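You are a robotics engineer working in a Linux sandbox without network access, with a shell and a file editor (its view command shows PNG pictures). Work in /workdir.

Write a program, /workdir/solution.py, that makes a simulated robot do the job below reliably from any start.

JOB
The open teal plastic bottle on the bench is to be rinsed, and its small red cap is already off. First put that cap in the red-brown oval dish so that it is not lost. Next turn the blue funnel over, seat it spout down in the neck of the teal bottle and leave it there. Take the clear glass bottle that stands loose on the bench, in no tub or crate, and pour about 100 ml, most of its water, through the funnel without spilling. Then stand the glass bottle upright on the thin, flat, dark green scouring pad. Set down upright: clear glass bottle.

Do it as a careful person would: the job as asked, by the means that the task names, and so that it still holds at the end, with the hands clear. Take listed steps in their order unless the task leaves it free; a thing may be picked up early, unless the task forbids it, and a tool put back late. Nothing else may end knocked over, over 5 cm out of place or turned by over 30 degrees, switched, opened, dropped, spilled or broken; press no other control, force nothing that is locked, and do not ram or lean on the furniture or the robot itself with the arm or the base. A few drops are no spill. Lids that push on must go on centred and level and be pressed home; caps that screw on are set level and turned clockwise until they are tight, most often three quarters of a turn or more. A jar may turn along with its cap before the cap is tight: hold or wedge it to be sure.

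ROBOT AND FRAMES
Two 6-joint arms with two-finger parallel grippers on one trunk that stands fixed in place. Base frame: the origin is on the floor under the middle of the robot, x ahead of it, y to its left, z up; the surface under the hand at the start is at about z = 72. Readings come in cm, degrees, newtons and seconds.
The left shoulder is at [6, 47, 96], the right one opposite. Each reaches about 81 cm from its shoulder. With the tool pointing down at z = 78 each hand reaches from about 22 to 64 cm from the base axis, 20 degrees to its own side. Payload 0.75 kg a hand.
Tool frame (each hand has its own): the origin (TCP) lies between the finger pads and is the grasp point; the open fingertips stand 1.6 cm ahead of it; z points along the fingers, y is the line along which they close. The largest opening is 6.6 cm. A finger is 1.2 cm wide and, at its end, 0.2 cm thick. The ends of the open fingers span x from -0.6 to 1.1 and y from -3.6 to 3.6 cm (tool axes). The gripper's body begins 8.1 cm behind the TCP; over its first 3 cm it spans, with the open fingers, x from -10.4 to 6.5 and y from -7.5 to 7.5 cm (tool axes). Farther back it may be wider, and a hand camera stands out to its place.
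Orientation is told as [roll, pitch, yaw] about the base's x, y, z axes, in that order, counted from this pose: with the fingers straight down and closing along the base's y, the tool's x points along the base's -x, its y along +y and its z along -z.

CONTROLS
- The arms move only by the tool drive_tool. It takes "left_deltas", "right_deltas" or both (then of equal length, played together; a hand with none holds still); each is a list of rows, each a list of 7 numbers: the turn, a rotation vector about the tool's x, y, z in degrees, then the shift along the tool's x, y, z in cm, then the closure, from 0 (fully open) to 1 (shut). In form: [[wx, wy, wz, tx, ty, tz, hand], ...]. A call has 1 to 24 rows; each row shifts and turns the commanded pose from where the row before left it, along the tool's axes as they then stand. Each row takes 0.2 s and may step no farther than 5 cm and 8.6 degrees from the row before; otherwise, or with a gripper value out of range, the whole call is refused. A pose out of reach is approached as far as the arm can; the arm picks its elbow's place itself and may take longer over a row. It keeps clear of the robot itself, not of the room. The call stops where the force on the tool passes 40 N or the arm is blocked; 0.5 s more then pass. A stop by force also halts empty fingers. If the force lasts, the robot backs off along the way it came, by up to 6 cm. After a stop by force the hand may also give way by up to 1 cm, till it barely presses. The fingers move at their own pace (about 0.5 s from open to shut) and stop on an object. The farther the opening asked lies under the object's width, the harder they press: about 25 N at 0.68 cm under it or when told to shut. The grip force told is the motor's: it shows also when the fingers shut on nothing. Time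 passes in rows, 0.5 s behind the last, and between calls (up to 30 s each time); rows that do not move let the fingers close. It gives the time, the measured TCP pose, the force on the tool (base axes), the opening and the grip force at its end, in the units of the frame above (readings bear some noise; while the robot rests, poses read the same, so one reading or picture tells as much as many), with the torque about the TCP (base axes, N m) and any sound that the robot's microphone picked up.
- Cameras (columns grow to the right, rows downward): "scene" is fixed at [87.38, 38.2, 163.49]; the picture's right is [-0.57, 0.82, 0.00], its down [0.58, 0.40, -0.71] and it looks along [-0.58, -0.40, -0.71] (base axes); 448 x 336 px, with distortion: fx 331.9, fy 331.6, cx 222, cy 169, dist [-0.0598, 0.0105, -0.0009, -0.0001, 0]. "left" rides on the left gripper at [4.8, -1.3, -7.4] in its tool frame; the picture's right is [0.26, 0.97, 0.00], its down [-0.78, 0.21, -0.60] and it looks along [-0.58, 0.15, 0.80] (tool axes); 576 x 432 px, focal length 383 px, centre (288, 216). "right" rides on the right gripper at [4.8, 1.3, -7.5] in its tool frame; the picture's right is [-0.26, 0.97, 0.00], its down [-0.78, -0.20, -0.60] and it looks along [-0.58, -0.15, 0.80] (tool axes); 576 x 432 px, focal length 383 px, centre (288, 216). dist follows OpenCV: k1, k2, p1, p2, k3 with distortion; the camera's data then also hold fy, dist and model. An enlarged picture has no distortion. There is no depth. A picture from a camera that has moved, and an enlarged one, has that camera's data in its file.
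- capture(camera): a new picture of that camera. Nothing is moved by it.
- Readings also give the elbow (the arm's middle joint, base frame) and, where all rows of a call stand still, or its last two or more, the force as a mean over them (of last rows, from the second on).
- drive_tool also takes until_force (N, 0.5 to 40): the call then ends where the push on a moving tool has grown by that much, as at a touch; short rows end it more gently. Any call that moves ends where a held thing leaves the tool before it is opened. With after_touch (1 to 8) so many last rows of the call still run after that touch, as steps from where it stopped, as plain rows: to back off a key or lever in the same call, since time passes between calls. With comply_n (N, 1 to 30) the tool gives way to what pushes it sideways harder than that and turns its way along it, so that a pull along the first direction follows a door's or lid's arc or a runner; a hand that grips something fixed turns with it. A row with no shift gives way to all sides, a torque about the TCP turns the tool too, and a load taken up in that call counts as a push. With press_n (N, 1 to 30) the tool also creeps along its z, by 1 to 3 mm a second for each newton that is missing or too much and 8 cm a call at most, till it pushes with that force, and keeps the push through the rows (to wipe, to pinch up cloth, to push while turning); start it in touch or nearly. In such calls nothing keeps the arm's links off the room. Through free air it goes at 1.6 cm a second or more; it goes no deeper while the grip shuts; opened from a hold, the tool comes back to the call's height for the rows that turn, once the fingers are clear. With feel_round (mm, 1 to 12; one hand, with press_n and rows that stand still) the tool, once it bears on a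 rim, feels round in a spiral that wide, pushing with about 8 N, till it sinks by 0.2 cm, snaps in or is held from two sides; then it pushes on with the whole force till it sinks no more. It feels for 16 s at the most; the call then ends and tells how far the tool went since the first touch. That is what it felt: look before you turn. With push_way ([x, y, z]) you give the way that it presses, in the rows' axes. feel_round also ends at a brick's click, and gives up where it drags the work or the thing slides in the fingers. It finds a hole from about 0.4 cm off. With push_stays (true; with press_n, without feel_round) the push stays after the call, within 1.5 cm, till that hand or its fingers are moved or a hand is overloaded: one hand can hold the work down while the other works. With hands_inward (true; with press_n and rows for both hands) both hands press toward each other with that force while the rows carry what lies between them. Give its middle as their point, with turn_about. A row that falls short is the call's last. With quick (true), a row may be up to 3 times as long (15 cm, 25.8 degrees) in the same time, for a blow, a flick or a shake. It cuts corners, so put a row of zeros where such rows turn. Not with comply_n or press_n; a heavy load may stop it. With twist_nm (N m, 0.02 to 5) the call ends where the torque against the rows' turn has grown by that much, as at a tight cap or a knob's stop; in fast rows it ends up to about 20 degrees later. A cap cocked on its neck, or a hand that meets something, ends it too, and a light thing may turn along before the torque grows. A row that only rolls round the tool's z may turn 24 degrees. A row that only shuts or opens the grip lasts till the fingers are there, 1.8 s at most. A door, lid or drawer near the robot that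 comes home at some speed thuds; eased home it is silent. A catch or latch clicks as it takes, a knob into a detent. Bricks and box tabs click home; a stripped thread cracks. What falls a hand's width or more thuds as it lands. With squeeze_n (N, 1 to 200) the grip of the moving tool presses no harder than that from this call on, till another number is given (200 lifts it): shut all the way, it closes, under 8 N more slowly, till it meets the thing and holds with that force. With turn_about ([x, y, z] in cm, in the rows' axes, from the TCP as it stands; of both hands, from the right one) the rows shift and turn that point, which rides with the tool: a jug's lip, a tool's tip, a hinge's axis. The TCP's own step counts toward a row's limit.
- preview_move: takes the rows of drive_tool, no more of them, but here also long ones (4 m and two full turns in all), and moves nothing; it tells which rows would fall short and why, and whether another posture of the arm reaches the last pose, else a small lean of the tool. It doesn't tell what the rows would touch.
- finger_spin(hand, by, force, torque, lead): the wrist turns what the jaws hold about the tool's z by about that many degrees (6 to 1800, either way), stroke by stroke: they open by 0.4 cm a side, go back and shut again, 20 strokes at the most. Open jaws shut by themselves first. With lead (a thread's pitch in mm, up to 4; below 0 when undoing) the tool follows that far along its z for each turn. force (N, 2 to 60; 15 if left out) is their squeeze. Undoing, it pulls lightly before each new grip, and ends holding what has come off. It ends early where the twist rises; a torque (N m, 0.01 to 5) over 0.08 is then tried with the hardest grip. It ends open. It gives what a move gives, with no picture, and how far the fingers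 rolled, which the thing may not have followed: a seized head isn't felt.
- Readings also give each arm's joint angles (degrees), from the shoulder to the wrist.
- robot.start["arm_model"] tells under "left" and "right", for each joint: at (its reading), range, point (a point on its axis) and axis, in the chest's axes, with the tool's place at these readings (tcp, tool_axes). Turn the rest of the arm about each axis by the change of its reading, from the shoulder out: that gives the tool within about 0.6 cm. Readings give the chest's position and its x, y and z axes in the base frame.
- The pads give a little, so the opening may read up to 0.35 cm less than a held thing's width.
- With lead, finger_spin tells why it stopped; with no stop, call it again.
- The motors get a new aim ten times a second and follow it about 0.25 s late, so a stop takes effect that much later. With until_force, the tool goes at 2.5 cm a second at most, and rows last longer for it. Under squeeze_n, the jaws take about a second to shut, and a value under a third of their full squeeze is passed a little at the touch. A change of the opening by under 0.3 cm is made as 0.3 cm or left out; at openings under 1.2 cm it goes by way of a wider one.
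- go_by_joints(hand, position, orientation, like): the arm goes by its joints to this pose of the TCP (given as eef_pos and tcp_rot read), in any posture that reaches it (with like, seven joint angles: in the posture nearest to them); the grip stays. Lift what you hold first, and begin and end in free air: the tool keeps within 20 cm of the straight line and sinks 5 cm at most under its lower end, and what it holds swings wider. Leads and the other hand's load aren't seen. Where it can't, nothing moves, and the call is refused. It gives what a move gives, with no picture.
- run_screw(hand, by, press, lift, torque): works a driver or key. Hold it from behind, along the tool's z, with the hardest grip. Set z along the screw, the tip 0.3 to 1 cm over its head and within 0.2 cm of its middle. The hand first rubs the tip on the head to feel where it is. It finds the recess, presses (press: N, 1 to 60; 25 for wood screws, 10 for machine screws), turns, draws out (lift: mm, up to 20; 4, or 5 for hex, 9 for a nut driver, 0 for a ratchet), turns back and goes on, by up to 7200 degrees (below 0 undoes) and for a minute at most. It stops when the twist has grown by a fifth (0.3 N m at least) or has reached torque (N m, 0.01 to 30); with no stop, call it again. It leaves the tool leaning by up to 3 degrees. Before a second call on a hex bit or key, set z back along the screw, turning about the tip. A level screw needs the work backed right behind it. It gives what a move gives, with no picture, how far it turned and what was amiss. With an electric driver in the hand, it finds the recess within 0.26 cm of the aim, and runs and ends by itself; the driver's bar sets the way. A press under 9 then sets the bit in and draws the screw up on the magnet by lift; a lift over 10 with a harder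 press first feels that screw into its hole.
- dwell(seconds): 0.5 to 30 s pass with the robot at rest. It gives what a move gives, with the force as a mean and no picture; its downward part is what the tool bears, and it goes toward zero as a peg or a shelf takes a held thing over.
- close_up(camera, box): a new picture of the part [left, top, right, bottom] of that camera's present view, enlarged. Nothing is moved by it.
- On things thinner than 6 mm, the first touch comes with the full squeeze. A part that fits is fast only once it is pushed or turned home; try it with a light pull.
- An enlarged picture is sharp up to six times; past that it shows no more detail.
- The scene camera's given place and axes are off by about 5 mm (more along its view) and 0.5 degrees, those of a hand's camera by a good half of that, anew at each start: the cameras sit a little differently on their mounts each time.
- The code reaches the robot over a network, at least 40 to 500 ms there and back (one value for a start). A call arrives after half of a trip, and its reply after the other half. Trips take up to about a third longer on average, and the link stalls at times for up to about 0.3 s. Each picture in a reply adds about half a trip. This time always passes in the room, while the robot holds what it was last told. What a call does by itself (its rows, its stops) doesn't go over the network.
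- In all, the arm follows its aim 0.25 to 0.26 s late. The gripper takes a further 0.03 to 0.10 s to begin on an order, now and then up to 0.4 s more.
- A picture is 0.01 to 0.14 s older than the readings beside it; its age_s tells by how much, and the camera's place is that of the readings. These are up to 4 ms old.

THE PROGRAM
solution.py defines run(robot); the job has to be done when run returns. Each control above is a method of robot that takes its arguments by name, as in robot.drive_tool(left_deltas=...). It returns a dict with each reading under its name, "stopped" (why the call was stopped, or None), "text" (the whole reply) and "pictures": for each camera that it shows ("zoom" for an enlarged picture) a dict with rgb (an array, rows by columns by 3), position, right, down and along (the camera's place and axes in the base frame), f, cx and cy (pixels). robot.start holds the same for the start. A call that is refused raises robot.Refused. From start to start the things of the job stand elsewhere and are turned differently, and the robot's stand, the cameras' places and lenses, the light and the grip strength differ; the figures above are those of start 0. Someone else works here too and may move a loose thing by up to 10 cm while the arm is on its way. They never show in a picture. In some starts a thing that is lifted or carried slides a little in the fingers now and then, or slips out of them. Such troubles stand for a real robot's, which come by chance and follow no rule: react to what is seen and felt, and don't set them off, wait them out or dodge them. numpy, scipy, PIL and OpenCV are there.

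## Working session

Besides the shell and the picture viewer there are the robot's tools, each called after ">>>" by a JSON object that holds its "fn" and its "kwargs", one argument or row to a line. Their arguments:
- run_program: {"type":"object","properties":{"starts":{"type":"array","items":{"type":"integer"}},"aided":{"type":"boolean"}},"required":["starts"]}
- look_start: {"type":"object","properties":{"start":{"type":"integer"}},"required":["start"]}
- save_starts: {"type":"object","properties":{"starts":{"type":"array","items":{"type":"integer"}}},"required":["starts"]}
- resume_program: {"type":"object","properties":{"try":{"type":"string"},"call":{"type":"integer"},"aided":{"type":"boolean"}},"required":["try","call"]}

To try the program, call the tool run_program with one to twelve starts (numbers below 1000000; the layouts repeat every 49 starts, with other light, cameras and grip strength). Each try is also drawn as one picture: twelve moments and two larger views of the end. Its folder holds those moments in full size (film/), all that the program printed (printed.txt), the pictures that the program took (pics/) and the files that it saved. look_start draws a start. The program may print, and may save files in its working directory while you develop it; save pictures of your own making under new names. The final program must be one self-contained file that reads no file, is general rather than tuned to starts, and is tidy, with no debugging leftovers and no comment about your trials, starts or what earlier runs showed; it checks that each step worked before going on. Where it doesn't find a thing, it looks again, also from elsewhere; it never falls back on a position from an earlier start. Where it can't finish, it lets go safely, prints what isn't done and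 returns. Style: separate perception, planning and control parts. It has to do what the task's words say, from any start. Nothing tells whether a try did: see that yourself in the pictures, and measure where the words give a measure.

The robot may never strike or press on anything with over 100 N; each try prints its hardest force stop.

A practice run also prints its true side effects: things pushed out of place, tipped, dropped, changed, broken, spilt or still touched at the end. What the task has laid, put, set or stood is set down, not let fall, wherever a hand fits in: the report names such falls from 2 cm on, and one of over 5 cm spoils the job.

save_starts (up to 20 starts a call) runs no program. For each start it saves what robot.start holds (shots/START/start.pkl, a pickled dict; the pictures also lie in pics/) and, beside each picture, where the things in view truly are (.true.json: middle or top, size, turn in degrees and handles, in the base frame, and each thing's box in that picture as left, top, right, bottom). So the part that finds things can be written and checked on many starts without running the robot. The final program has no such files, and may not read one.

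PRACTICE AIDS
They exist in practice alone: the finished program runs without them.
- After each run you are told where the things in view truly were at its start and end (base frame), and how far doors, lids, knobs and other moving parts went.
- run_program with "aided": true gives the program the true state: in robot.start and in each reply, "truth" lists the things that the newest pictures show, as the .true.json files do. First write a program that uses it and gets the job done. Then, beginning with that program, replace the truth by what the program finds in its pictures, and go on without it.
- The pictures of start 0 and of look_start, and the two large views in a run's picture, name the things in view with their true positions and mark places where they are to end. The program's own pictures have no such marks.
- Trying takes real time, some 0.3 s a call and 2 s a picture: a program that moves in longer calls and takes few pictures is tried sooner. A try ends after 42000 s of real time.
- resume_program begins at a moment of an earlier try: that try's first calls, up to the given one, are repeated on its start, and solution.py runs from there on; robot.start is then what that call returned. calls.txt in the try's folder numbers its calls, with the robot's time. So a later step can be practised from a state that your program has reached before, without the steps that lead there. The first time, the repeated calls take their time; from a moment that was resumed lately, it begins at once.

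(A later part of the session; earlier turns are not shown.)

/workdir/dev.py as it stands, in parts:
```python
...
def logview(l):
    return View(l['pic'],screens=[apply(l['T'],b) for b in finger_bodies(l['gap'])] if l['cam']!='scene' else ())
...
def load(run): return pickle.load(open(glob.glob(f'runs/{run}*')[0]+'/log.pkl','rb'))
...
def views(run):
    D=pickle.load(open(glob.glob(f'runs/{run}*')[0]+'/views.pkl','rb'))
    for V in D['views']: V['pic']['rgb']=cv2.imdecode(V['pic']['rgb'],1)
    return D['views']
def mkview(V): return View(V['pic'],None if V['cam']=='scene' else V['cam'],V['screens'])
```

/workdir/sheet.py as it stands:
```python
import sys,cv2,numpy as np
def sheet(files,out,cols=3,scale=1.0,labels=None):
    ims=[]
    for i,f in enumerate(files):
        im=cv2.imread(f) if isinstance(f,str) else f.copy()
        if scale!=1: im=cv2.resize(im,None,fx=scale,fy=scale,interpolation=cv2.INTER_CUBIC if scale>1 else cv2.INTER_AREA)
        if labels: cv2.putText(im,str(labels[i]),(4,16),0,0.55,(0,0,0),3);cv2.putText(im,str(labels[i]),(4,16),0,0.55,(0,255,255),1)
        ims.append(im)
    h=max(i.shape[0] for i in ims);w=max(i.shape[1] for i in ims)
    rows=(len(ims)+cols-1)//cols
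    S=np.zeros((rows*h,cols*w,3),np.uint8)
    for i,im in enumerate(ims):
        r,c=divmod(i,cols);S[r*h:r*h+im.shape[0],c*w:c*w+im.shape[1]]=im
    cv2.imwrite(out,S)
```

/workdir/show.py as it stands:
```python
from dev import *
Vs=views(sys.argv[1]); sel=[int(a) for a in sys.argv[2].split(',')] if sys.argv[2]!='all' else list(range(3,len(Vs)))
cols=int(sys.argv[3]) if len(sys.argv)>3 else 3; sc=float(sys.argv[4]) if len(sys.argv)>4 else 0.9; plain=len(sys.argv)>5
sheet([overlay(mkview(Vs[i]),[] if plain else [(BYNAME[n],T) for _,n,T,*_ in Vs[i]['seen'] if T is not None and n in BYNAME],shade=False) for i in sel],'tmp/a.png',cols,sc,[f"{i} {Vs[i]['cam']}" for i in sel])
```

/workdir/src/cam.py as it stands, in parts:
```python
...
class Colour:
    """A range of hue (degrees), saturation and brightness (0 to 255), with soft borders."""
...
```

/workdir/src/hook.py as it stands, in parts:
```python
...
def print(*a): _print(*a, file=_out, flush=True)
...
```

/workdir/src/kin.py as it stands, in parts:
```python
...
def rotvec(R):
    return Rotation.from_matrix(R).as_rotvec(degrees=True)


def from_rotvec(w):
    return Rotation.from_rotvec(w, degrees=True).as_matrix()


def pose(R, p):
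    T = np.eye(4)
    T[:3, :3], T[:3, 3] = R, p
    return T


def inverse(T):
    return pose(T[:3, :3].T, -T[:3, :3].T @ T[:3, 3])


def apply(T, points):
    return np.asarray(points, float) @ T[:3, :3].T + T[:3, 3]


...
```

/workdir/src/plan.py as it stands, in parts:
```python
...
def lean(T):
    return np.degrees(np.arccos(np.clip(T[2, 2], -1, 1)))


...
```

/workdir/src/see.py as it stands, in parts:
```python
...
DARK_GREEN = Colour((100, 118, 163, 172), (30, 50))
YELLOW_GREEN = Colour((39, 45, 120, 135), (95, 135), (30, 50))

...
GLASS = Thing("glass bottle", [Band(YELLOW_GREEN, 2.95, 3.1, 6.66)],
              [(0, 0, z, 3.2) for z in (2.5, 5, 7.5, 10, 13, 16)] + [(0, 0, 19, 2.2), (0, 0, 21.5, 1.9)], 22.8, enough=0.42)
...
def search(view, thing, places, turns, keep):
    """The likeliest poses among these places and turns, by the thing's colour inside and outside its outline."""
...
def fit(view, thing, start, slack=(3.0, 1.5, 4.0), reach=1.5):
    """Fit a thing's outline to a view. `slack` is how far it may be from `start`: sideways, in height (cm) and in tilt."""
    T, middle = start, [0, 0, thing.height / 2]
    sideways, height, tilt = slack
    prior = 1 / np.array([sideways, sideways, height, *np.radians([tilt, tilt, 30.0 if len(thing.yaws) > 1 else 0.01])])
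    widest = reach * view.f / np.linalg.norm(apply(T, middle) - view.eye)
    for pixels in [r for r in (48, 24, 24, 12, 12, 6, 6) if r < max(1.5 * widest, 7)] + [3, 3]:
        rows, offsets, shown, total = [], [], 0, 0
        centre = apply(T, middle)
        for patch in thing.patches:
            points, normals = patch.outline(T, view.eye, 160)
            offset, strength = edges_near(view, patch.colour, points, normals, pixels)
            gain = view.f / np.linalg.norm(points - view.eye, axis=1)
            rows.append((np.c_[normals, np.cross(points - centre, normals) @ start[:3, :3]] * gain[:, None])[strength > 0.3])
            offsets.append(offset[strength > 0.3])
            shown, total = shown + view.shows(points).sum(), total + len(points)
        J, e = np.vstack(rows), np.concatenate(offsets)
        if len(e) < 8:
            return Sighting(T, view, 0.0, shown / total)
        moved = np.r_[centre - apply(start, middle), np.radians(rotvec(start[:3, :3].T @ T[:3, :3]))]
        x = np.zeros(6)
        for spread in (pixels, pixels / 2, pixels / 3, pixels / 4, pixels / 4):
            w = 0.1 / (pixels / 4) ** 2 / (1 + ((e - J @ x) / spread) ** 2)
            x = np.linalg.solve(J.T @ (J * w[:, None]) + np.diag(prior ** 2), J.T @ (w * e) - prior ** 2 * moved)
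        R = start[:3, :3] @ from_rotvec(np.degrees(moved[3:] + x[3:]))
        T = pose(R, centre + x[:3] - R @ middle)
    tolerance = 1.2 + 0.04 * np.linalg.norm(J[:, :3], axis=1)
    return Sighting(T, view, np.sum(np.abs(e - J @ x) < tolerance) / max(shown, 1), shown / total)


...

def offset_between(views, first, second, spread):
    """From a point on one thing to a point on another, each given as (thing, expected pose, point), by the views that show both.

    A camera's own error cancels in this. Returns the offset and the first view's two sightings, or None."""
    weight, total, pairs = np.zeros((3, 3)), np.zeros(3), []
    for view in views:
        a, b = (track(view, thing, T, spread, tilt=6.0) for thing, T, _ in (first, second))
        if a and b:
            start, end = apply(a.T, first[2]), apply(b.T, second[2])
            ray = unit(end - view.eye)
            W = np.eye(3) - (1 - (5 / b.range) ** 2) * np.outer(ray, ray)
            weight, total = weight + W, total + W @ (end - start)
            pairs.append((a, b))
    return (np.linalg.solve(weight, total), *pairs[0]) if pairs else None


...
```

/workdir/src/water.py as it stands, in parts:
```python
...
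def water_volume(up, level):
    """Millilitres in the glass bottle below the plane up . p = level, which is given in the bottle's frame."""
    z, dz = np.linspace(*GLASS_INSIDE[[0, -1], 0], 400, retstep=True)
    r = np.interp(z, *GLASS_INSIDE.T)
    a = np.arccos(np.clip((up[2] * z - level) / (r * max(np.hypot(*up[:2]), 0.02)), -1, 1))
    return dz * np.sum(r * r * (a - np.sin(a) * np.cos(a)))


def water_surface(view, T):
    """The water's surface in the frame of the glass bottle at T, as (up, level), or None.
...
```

```bash
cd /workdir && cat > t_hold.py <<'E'
from dev import *
Vs=views('018')
ims=[]
for i,V in enumerate(Vs):
    if V['cam']=='right' and V['hold'] is not None and any(s[1]=='glass bottle' for s in V['seen']):
        print(i,V['call'],apply(V['hold'],[0,0,8.5]),V['hold'][:3,2],lean(V['T']@V['hold']))
E
python t_hold.py; cat runs/018_start16/trace.txt | sed -n '1,400p' | grep -n "" | sed -n '60,150p' | cut -c1-170
```

```text
35 125 [ 0.46  0.08 -0.66] [-0.94 -0.01 -0.34] 3.761163725999108
36 126 [ 0.71 -0.13 -0.56] [-0.94 -0.01 -0.33] 3.3626299271160236
37 127 [ 0.66 -0.08 -0.35] [-0.94 -0.02 -0.33] 3.1096088729728715
38 130 [ 0.72 -0.12 -0.56] [-0.94 -0.01 -0.33] 3.963175177721803
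41 138 [0.34 0.05 0.65] [-0.94 -0.02 -0.33] 45.00964493443902
42 141 [-0.    0.28  1.85] [-0.95 -0.02 -0.32] 59.963660119575515
45 146 [-0.03  0.32  1.85] [-0.95 -0.02 -0.32] 69.79126231667485
48 151 [-0.04  0.27  1.85] [-0.94 -0.02 -0.33] 78.12440042669708
49 153 [ 0.61 -0.36 -0.2 ] [-0.94 -0.01 -0.33] 78.60380640466047
50 155 [ 0.68 -0.17 -0.55] [-0.94 -0.01 -0.34] 79.16671126438142
51 157 [ 0.7  -0.16 -0.55] [-0.94 -0.01 -0.34] 79.77174186284924
52 159 [ 0.65 -0.15 -0.57] [-0.94 -0.01 -0.34] 81.97940841322534
53 161 [ 0.69 -0.17 -0.57] [-0.94 -0.01 -0.34] 82.5628247157659
54 163 [ 0.69 -0.15 -0.55] [-0.94 -0.01 -0.34] 84.32064479057941
55 165 [ 0.66 -0.17 -0.57] [-0.94 -0.01 -0.33] 85.37491291555403
56 167 [ 0.68 -0.15 -0.57] [-0.94 -0.01 -0.34] 86.36458084501757
57 169 [ 0.66 -0.17 -0.6 ] [-0.94 -0.01 -0.34] 87.54505908873026
58 171 [ 0.67 -0.18 -0.57] [-0.94 -0.01 -0.34] 88.70296859516365
59 173 [ 0.69 -0.17 -0.58] [-0.94 -0.01 -0.34] 89.90224226153332
60 175 [ 0.7  -0.16 -0.54] [-0.94 -0.01 -0.34] 91.2723066884023
61 177 [ 0.69 -0.16 -0.56] [-0.94 -0.01 -0.34] 91.40990019533726
62 179 [ 0.69 -0.15 -0.56] [-0.94 -0.01 -0.33] 91.35950558116609
63 181 [ 0.66 -0.15 -0.56] [-0.94 -0.01 -0.33] 91.15387640236558
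64 183 [ 0.68 -0.16 -0.55] [-0.94 -0.01 -0.33] 92.26283766879577
65 185 [ 0.7  -0.15 -0.57] [-0.94 -0.01 -0.33] 92.51935924960637
66 187 [ 0.68 -0.16 -0.55] [-0.94 -0.01 -0.33] 93.07968838051943
67 189 [ 0.68 -0.18 -0.54] [-0.94 -0.01 -0.33] 93.90194815508464
68 191 [ 0.67 -0.14 -0.56] [-0.94 -0.01 -0.33] 93.01727276621737
69 194 [ 0.68 -0.16 -0.56] [-0.94 -0.01 -0.33] 85.60602562660172
70 197 [ 0.67 -0.19 -0.6 ] [-0.94 -0.01 -0.34] 79.74778169042061
71 200 [ 0.69 -0.15 -0.55] [-0.94 -0.01 -0.33] 69.928824526092
72 207 [ 0.67 -0.17 -0.53] [-0.94 -0.01 -0.33] 0.5354952167355373
77 222 [ 0.97 -0.12 -0.77] [-0.94  0.   -0.34] 0.534302785224399
60:  v23 c77 right track teal bottle: [50.47  3.44 72.96] ax [ 0.01 -0.03  1.  ] sup 1.00 vis 0.33 
61:  v24 c78 scene track funnel: [ 52.64   3.59 111.61] ax [-0.01  0.02 -1.  ] sup 0.89 vis 1.00 
62:  v24 c78 scene track teal bottle: [52.31  3.97 71.97] ax [ 0.01 -0.    1.  ] sup 0.84 vis 0.62 
63:offset [-0.41 -0.19 -2.88] 0.9607901691608209
64:  v25 c81 right track funnel: [ 51.1    3.13 112.36] ax [-0.02  0.02 -1.  ] sup 0.77 vis 1.00 
65:  v25 c81 right track teal bottle: [50.42  3.47 72.95] ax [ 0.02 -0.03  1.  ] sup 1.00 vis 0.33 
66:  v26 c82 scene track funnel: [ 52.28   3.59 111.59] ax [-0.01  0.01 -1.  ] sup 0.89 vis 1.00 
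67:  v26 c82 scene track teal bottle: [51.13  2.88 70.45] ax [-0.01 -0.02  1.  ] sup 0.85 vis 0.62 
68:offset [-0.02 -0.06 -2.81] 0.1722605548312405
69:  v27 c91 right track funnel: [ 51.04   2.91 109.29] ax [-0.02  0.03 -1.  ] sup 0.76 vis 1.00 
70:  v27 c91 right track teal bottle: [50.44  3.3  72.95] ax [ 0.02 -0.02  1.  ] sup 0.84 vis 0.33 
71:  v28 c92 scene track funnel: [ 52.39   3.68 108.56] ax [-0.    0.01 -1.  ] sup 0.90 vis 1.00 
72:  v28 c92 scene track teal bottle: [50.85  2.56 70.65] ax [0.02 0.01 1.  ] sup 0.78 vis 0.69 
73:offset [0.03 0.07 0.35]
74:[120s c92] let_go left        
75:  v29 c99 right track funnel: [ 50.67   2.92 105.97] ax [ 0.04  0.06 -1.  ] sup 0.79 vis 1.00 
76:  v29 c99 right track teal bottle: [50.64  4.44 72.45] ax [ 0.01 -0.03  1.  ] sup 0.91 vis 0.34 
77:  v30 c100 scene track funnel: [ 51.52   3.02 104.66] ax [ 0.03  0.02 -1.  ] sup 0.76 vis 1.00 
78:  v30 c100 scene track teal bottle: [51.62  3.29 71.56] ax [0.02 0.02 1.  ] sup 0.72 vis 0.80 
79:seated (array([-0.24, -0.01,  3.39]), array([ 0.04,  0.06, -1.  ]))
80:[146s c100] rest left
81:  plan left (array([  0.,  -8.,  80.,   0., 108.,   0.]), array([38.9, 46. , 42.5, 36.5, 11.3])) 0.0s
82:[156s c102] pour
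83:[156s c102] pick right glass bottle    
84:[156s c102] inspect right glass bottle
85:  plan right (array([ -4.,  15.,  91.,  15.,  75., -98.]), array([11. , 46. , 22.3, 29.4,  8.5])) 0.1s
86:  v31 c104 right spot teal bottle: [51.14  4.57 74.44] ax [ 0.01 -0.02  1.  ] sup 0.67 vis 0.75 err [-0.56  1.57]
87:  v31 c104 right spot glass bottle: [ 50.28 -30.97  73.06] ax [ 0.01 -0.04  1.  ] sup 0.78 vis 1.00 err [-0.22  1.23]
88:  v31 c104 right spot oval dish: [30.25 30.1  72.44] ax [-0.01 -0.09  1.  ] sup 0.82 vis 0.72 err [-1.75 10.6 ]
89:  v31 c104 right spot scouring pad: [ 65.1  -13.22  74.19] ax [ 0.05 -0.03  1.  ] sup 0.98 vis 0.76 err [-1.    0.48]
90:  plan right (array([ -18.,   45.,  103.,   73.,   77., -148.]), array([32.3, 46. ,  5.1, 22.5,  8. ])) 0.1s
91:[163s c105] close_in right glass bottle  
92:  v32 c107 right track glass bottle: [ 52.31 -32.53  73.75] ax [-0.03 -0.03  1.  ] sup 0.79 vis 1.00 
93:  v33 c110 right track glass bottle: [ 52.3  -32.33  73.68] ax [-0.03 -0.04  1.  ] sup 0.78 vis 0.79 
94:  v34 c112 right track glass bottle: [ 52.24 -32.33  73.56] ax [-0.03 -0.05  1.  ] sup 0.71 vis 0.66 
95:  v35 c125 right track glass bottle: [ 52.4  -32.44  81.41] ax [-0.04 -0.05  1.  ] sup 0.78 vis 0.46 
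96:  v36 c126 right track glass bottle: [ 52.36 -32.24  81.4 ] ax [-0.03 -0.04  1.  ] sup 0.76 vis 0.47 
97:  v37 c127 right track glass bottle: [ 52.38 -32.45  81.4 ] ax [-0.04 -0.04  1.  ] sup 0.72 vis 0.46 
98:upright 129.3842211597833
99:[185s c127] carry_to right left  funnel   
100:  plan right (array([  41.,   14.,   72.,  139.,  -31., -137.]), array([ 7.9, 46. , 37.5, 36.6, 23.8])) 0.1s
101:  v38 c130 right track glass bottle: [ 56.8  -11.78 106.17] ax [0.06 0.03 1.  ] sup 0.81 vis 0.50 
102:  plan left (array([53.,  0., 70., -5., 70.,  8.]), array([16.5, 18.9, 47.1, 39. , 18.3])) 0.0s
103:  v39 c132 left track glass bottle: [ 55.62 -11.67 106.82] ax [0.03 0.01 1.  ] sup 0.63 vis 1.00 
104:  v39 c132 left track funnel: [ 52.05   3.28 105.4 ] ax [ 0.09  0.03 -1.  ] sup 0.81 vis 0.81 
105:  v40 c133 scene track glass bottle: [ 55.8  -11.27 106.79] ax [0.05 0.03 1.  ] sup 0.84 vis 1.00 
106:  v40 c133 scene track funnel: [ 51.38   2.88 104.52] ax [ 0.03  0.02 -1.  ] sup 0.77 vis 1.00 
107:  v41 c138 right track glass bottle: [ 62.08 -15.05 104.78] ax [-0.24  0.66  0.71] sup 0.79 vis 0.53 
108:water 45 (array([ 0.01, -0.63,  0.78]), np.float64(7.039999999999999)) 164.01253737679724
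109:  v42 c141 right track glass bottle: [ 61.54 -16.97 104.48] ax [-0.3   0.81  0.5 ] sup 0.81 vis 0.52 
110:water 60 (array([ 0.  , -0.82,  0.57]), np.float64(5.779999999999999)) 181.46056124377094
111:  v43 c143 left track glass bottle: NONE
112:  v43 c143 left track funnel: [ 52.16   3.37 105.33] ax [ 0.09  0.02 -1.  ] sup 0.83 vis 0.78 
113:  v44 c144 scene track glass bottle: [ 57.32 -19.38 104.19] ax [-0.3   0.88  0.36] sup 0.51 vis 1.00 
114:  v44 c144 scene track funnel: [ 51.16   2.72 104.32] ax [ 0.03  0.01 -1.  ] sup 0.77 vis 1.00 
115:lip [-0.68 -1.67  7.38]
116:  v45 c146 right track glass bottle: [ 61.6  -17.51 104.75] ax [-0.33  0.88  0.35] sup 0.81 vis 0.52 
117:water 70 (array([ 0.  , -0.91,  0.43]), np.float64(4.85)) 197.1309711417733
118:  v46 c148 left track glass bottle: NONE
119:  v46 c148 left track funnel: [ 52.18   3.28 105.33] ax [ 0.09  0.04 -0.99] sup 0.79 vis 0.79 
120:  v47 c149 scene track glass bottle: [ 59.68 -18.26 105.83] ax [-0.35  0.91  0.21] sup 0.47 vis 1.00 
121:  v47 c149 scene track funnel: [ 51.66   3.2  104.84] ax [ 0.04  0.02 -1.  ] sup 0.78 vis 1.00 
122:lip [-0.09 -0.5   4.94]
123:  v48 c151 right track glass bottle: [ 60.96 -18.41 106.41] ax [-0.34  0.92  0.19] sup 0.91 vis 0.48 
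124:water 78 (array([-0.01, -0.98,  0.19]), np.float64(1.58)) 135.33531193590468
125:  v49 c153 right track glass bottle: [ 63.12 -18.24 105.47] ax [-0.34  0.92  0.2 ] sup 0.97 vis 0.46 
126:water t=217.7 tilt 78.0 read 78.5 line 78.5 -0.05 left 139.4
127:  v50 c155 right track glass bottle: [ 63.39 -18.05 106.18] ax [-0.34  0.92  0.19] sup 0.93 vis 0.46 
128:water t=218.7 tilt 79.2 read 79.2 line 79.2 -0.04 left 139.1
129:  v51 c157 right track glass bottle: [ 63.4  -18.13 106.08] ax [-0.34  0.93  0.18] sup 0.93 vis 0.46 
130:water t=219.7 tilt 80.4 read 79.8 line 79.8 -0.01 left 140.9
131:  v52 c159 right track glass bottle: [ 63.46 -18.31 106.65] ax [-0.33  0.93  0.14] sup 0.99 vis 0.46 
132:water t=220.9 tilt 81.6 read 82.0 line 82.0 0.02 left 141.4
133:  v53 c161 right track glass bottle: [ 63.5  -18.3  106.88] ax [-0.34  0.93  0.13] sup 0.97 vis 0.46 
134:water t=221.9 tilt 82.8 read 82.5 line 81.6 0.17 left 152.5
135:  v54 c163 right track glass bottle: [ 63.52 -18.21 107.39] ax [-0.34  0.93  0.1 ] sup 0.97 vis 0.46 
136:water t=223.0 tilt 84.0 read 84.4 line 84.4 0.12 left 149.3
137:  v55 c165 right track glass bottle: [ 63.51 -18.32 107.48] ax [-0.34  0.94  0.08] sup 0.97 vis 0.46 
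138:water t=224.0 tilt 85.2 read 85.3 line 84.3 0.14 left 150.6
139:  v56 c167 right track glass bottle: [ 63.44 -18.4  107.61] ax [-0.34  0.94  0.06] sup 0.96 vis 0.47 
140:water t=225.0 tilt 86.4 read 86.5 line 85.5 0.14 left 151.0
141:  v57 c169 right track glass bottle: [ 63.45 -18.37 108.24] ax [-0.34  0.94  0.04] sup 0.95 vis 0.46 
142:water t=226.0 tilt 87.6 read 87.6 line 85.6 0.22 left 157.8
143:  v58 c171 right track glass bottle: [ 63.45 -18.46 108.92] ax [-0.34  0.94  0.02] sup 0.97 vis 0.46 
144:water t=227.0 tilt 88.8 read 88.6 line 87.6 0.10 left 150.9
145:  v59 c173 right track glass bottle: [ 63.5  -18.37 109.47] ax [-0.34  0.94  0.  ] sup 0.97 vis 0.46 
146:water t=228.2 tilt 90.0 read 89.9 line 89.9 0.10 left 154.3
147:  v60 c175 right track glass bottle: [ 63.48 -18.35 109.71] ax [-0.34  0.94 -0.02] sup 0.96 vis 0.46 
148:water t=229.2 tilt 91.2 read 91.3 line 93.3 -0.08 left 144.2
149:  v61 c177 right track glass bottle: [ 63.45 -18.33 109.7 ] ax [-0.34  0.94 -0.02] sup 0.96 vis 0.46 
150:water t=230.2 tilt 91.2 read 91.4 line 91.4 -0.16 left 134.5
```

```bash
cd /workdir && python show.py 018 34,35,41,45,56,65 3 0.9 plain
```

```text
(no output)
```

View /workdir/tmp/a.png

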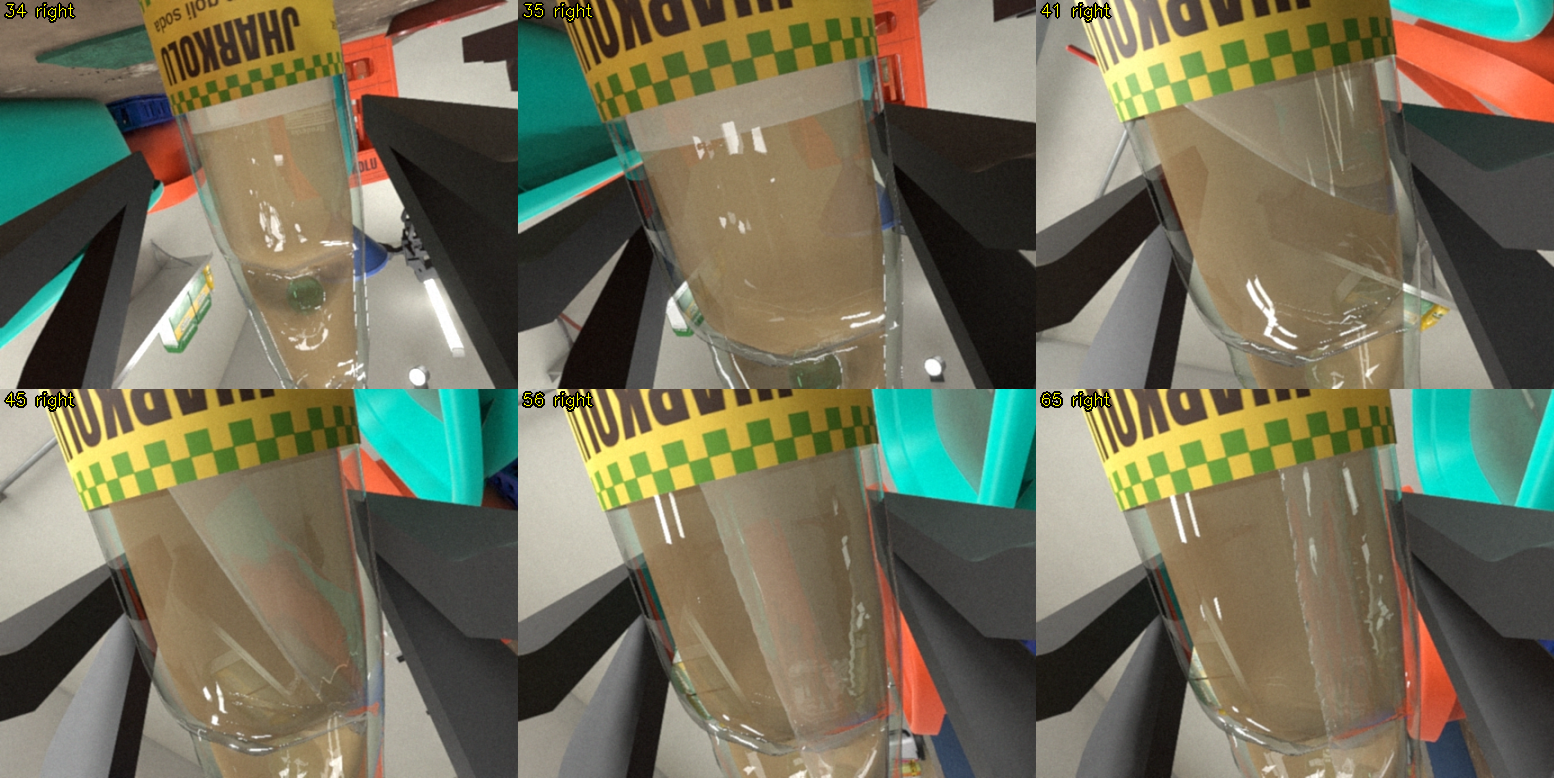

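```bash
cd /workdir && python - <<'E'
import re
s=open('src/see.py').read()
s=s.replace('''`slack` is how far it may be from `start`: sideways, in height (cm) and in tilt."""''','''`slack` is how far it may be from `start`: across and along its axis (cm), and in tilt."""''')
s=s.replace('''    sideways, height, tilt = slack
    prior = 1 / np.array([sideways, sideways, height, *np.radians([tilt, tilt, 30.0 if len(thing.yaws) > 1 else 0.01])])''','''    (across, along, tilt), axes = slack, start[:3, :3]
    prior = 1 / np.array([across, across, along, *np.radians([tilt, tilt, 30.0 if len(thing.yaws) > 1 else 0.01])])''')
s=s.replace('''np.c_[normals, np.cross(points - centre, normals) @ start[:3, :3]]''','''np.c_[normals @ axes, np.cross(points - centre, normals) @ axes]''')
s=s.replace('''np.r_[centre - apply(start, middle), np.radians(rotvec(start[:3, :3].T @ T[:3, :3]))]''','''np.r_[(centre - apply(start, middle)) @ axes, np.radians(rotvec(axes.T @ T[:3, :3]))]''')
s=s.replace('''        R = start[:3, :3] @ from_rotvec(np.degrees(moved[3:] + x[3:]))
        T = pose(R, centre + x[:3] - R @ middle)''','''        R = axes @ from_rotvec(np.degrees(moved[3:] + x[3:]))
        T = pose(R, centre + axes @ x[:3] - R @ middle)''')
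s=s.replace('''YELLOW_GREEN = Colour((39, 45, 120, 135), (95, 135), (30, 50))''','''YELLOW_GREEN = Colour((35, 41, 120, 135), (85, 125), (30, 50))''')
s=s.replace('''def offset_between(''','''def track_in_hand(view, thing, T):
    """A sighting of a held thing that may have slid along its axis since it was at T, or None."""
    slides = T[:3, 3] + np.arange(-2.5, 2.5, 0.05)[:, None] * T[:3, 2]
    seen = [fit(view, thing, start, (0.4, 0.4, 1.5), 0.3) for start in search(view, thing, slides, [T[:3, :3]], 1)]
    return next((s for s in seen if s.support > 0.5 and s.in_view > 0.2), None)


def offset_between(''')
open('src/see.py','w').write(s)
E
cat > t_hold.py <<'E'
from dev import *
Vs=views('018')
H0=Vs[35]['hold']; H0=pose(H0[:3,:3],H0[:3,3]+[0.2,-0.08,0])
def rep(tag,v,Tt,H):
    s=track_in_hand(v,GLASS,Tt@H)
    if s is None: print(tag,'none'); return
    h=inverse(Tt)@s.T; w=water_surface(v,s.T)
    print(tag,apply(h,[0,0,7]),h[:3,2]*57.3,f'{s.support:.2f} {s.in_view:.2f} tilt {lean(s.T):.1f}', w and f'line {np.degrees(np.arccos(w[0][2])):.1f} V {water_volume(*w):.1f}')
for i in (35,36,37,38,41,42,45,48,50,54,56,58,62,66,69,70,71,72):
    V=Vs[i]; rep(i,mkview(V),V['T'],H0)
for l in load('025')[::2]: rep(l['tag'],logview(l),l['T'],H0)
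E
python t_hold.py
```

```text
35 [ 2.12 -0.11 -0.07] [-53.98  -0.68 -19.2 ] 1.00 0.46 tilt 3.5 line 3.3 V 129.4
36 [ 2.13 -0.1  -0.08] [-53.99  -0.67 -19.19] 1.01 0.46 tilt 3.5 line 3.3 V 129.4
37 [ 2.12 -0.1  -0.08] [-53.96  -0.7  -19.27] 1.00 0.46 tilt 3.5 line 3.5 V 128.8
38 [ 2.11 -0.18 -0.09] [-53.95  -0.53 -19.31] 0.83 0.47 tilt 3.7 line 3.7 V 131.2
41 [ 2.11 -0.15 -0.06] [-53.9   -0.45 -19.45] 0.65 0.47 tilt 45.6 line 44.6 V 134.7
42 [ 2.09 -0.12 -0.06] [-53.92  -0.48 -19.39] 0.95 0.47 tilt 60.8 line 58.9 V 138.7
45 [ 2.08 -0.17 -0.05] [-53.89  -0.48 -19.46] 0.99 0.46 tilt 70.7 line 69.7 V 141.6
48 [ 2.1  -0.15 -0.05] [-53.88  -0.49 -19.48] 0.99 0.47 tilt 79.0 line 79.0 V 139.3
50 [ 2.11 -0.15 -0.05] [-53.87  -0.52 -19.51] 0.99 0.47 tilt 79.2 line 79.2 V 139.3
54 [ 2.06 -0.16 -0.07] [-53.91  -0.43 -19.42] 1.00 0.47 tilt 84.5 line 84.5 V 147.5
56 [ 2.06 -0.16 -0.1 ] [-53.89  -0.44 -19.46] 1.00 0.47 tilt 86.5 line 85.5 V 148.7
58 [ 2.1  -0.15 -0.07] [-53.89  -0.48 -19.47] 1.01 0.46 tilt 88.6 line 87.6 V 151.4
62 [ 2.07 -0.14 -0.06] [-53.93  -0.51 -19.36] 1.00 0.46 tilt 91.4 line 92.4 V 118.3
66 [ 2.09 -0.17 -0.05] [-53.92  -0.49 -19.39] 0.97 0.46 tilt 93.1 line 95.1 V 95.7
69 [ 2.08 -0.17 -0.1 ] [-53.93  -0.51 -19.34] 1.00 0.46 tilt 85.6 line 82.7 V 68.9
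70 [ 2.1  -0.13 -0.05] [-53.92  -0.48 -19.38] 1.00 0.46 tilt 79.8 line 77.8 V 71.5
71 [ 2.07 -0.16 -0.05] [-53.91  -0.5  -19.41] 0.95 0.46 tilt 69.9 line 67.0 V 74.4
72 [ 2.39 -0.12 -0.24] [-53.98  -0.03 -19.21] 1.00 0.42 tilt 0.6 None
94 [ 2.11 -0.04  0.12] [-54.05   0.05 -19.03] 0.79 0.46 tilt 85.9 line 81.0 V 90.2
94 [ 2.3  -0.1   0.07] [-53.55   0.77 -20.36] 0.78 0.42 tilt 87.2 line 85.6 V 87.8
95 none
98 none
98 none
99 none
100 [ 2.76  0.02 -0.14] [-53.84  -0.67 -19.61] 0.72 0.36 tilt 85.3 line 83.3 V 16.3
100 none
```

```bash
cd /workdir && python - <<'E'
from dev import *
for t in range(82,106):
    up=np.array([0,-np.sin(np.radians(t)),np.cos(np.radians(t))]); print(t,round(water_volume(up,up@[0,0.17,22.8]),1),round(water_volume(up,up@[0,0.8,22.8]),1),end=' | ')
print()
for l in load('025'): print(l['tag'],round(l['time']-load('025')[0]['time'],1),end='; ')
E
cat runs/025_start16/calls.txt | tail -42 | cut -c1-110 | head -30
```

```text
82 264.9 226.1 | 83 254.6 209.9 | 84 240.7 192.4 | 85 224.8 174.0 | 86 207.4 155.0 | 87 189.0 135.7 | 88 170.0 116.5 | 89 150.7 97.5 | 90 131.2 79.0 | 91 112.0 61.3 | 92 93.1 44.8 | 93 74.9 29.9 | 94 57.8 17.3 | 95 42.2 8.3 | 96 28.8 3.3 | 97 19.0 0.8 | 98 12.4 0.0 | 99 8.0 0.0 | 100 5.2 0.0 | 101 3.6 0.0 | 102 2.6 0.0 | 103 1.8 0.0 | 104 1.3 0.0 | 105 1.0 0.0 | 
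94 0.0; 94 1.9; 94 3.8; 95 12.0; 95 13.9; 95 15.8; 98 23.2; 98 25.1; 98 27.0; 99 34.4; 99 36.2; 99 38.1; 100 45.6; 100 47.5; 100 49.4; 154 222.5 s drive_tool
155 223.5 s drive_tool
156 227.6 s drive_tool
157 230.0 s drive_tool
158 230.1 s capture
159 231.9 s drive_tool
160 232.0 s capture
161 233.8 s drive_tool
162 233.8 s capture
163 235.5 s drive_tool
164 239.7 s drive_tool
165 242.0 s drive_tool
166 242.1 s capture
167 243.9 s drive_tool
168 244.0 s capture
169 245.8 s drive_tool
170 245.8 s capture
171 247.4 s drive_tool
172 250.8 s drive_tool
173 253.2 s drive_tool
174 253.3 s capture
175 255.1 s drive_tool
176 255.1 s capture
177 257.0 s drive_tool
178 257.0 s capture
179 258.6 s drive_tool
180 262.0 s drive_tool
181 264.4 s drive_tool
182 264.4 s capture
183 266.2 s drive_tool
```

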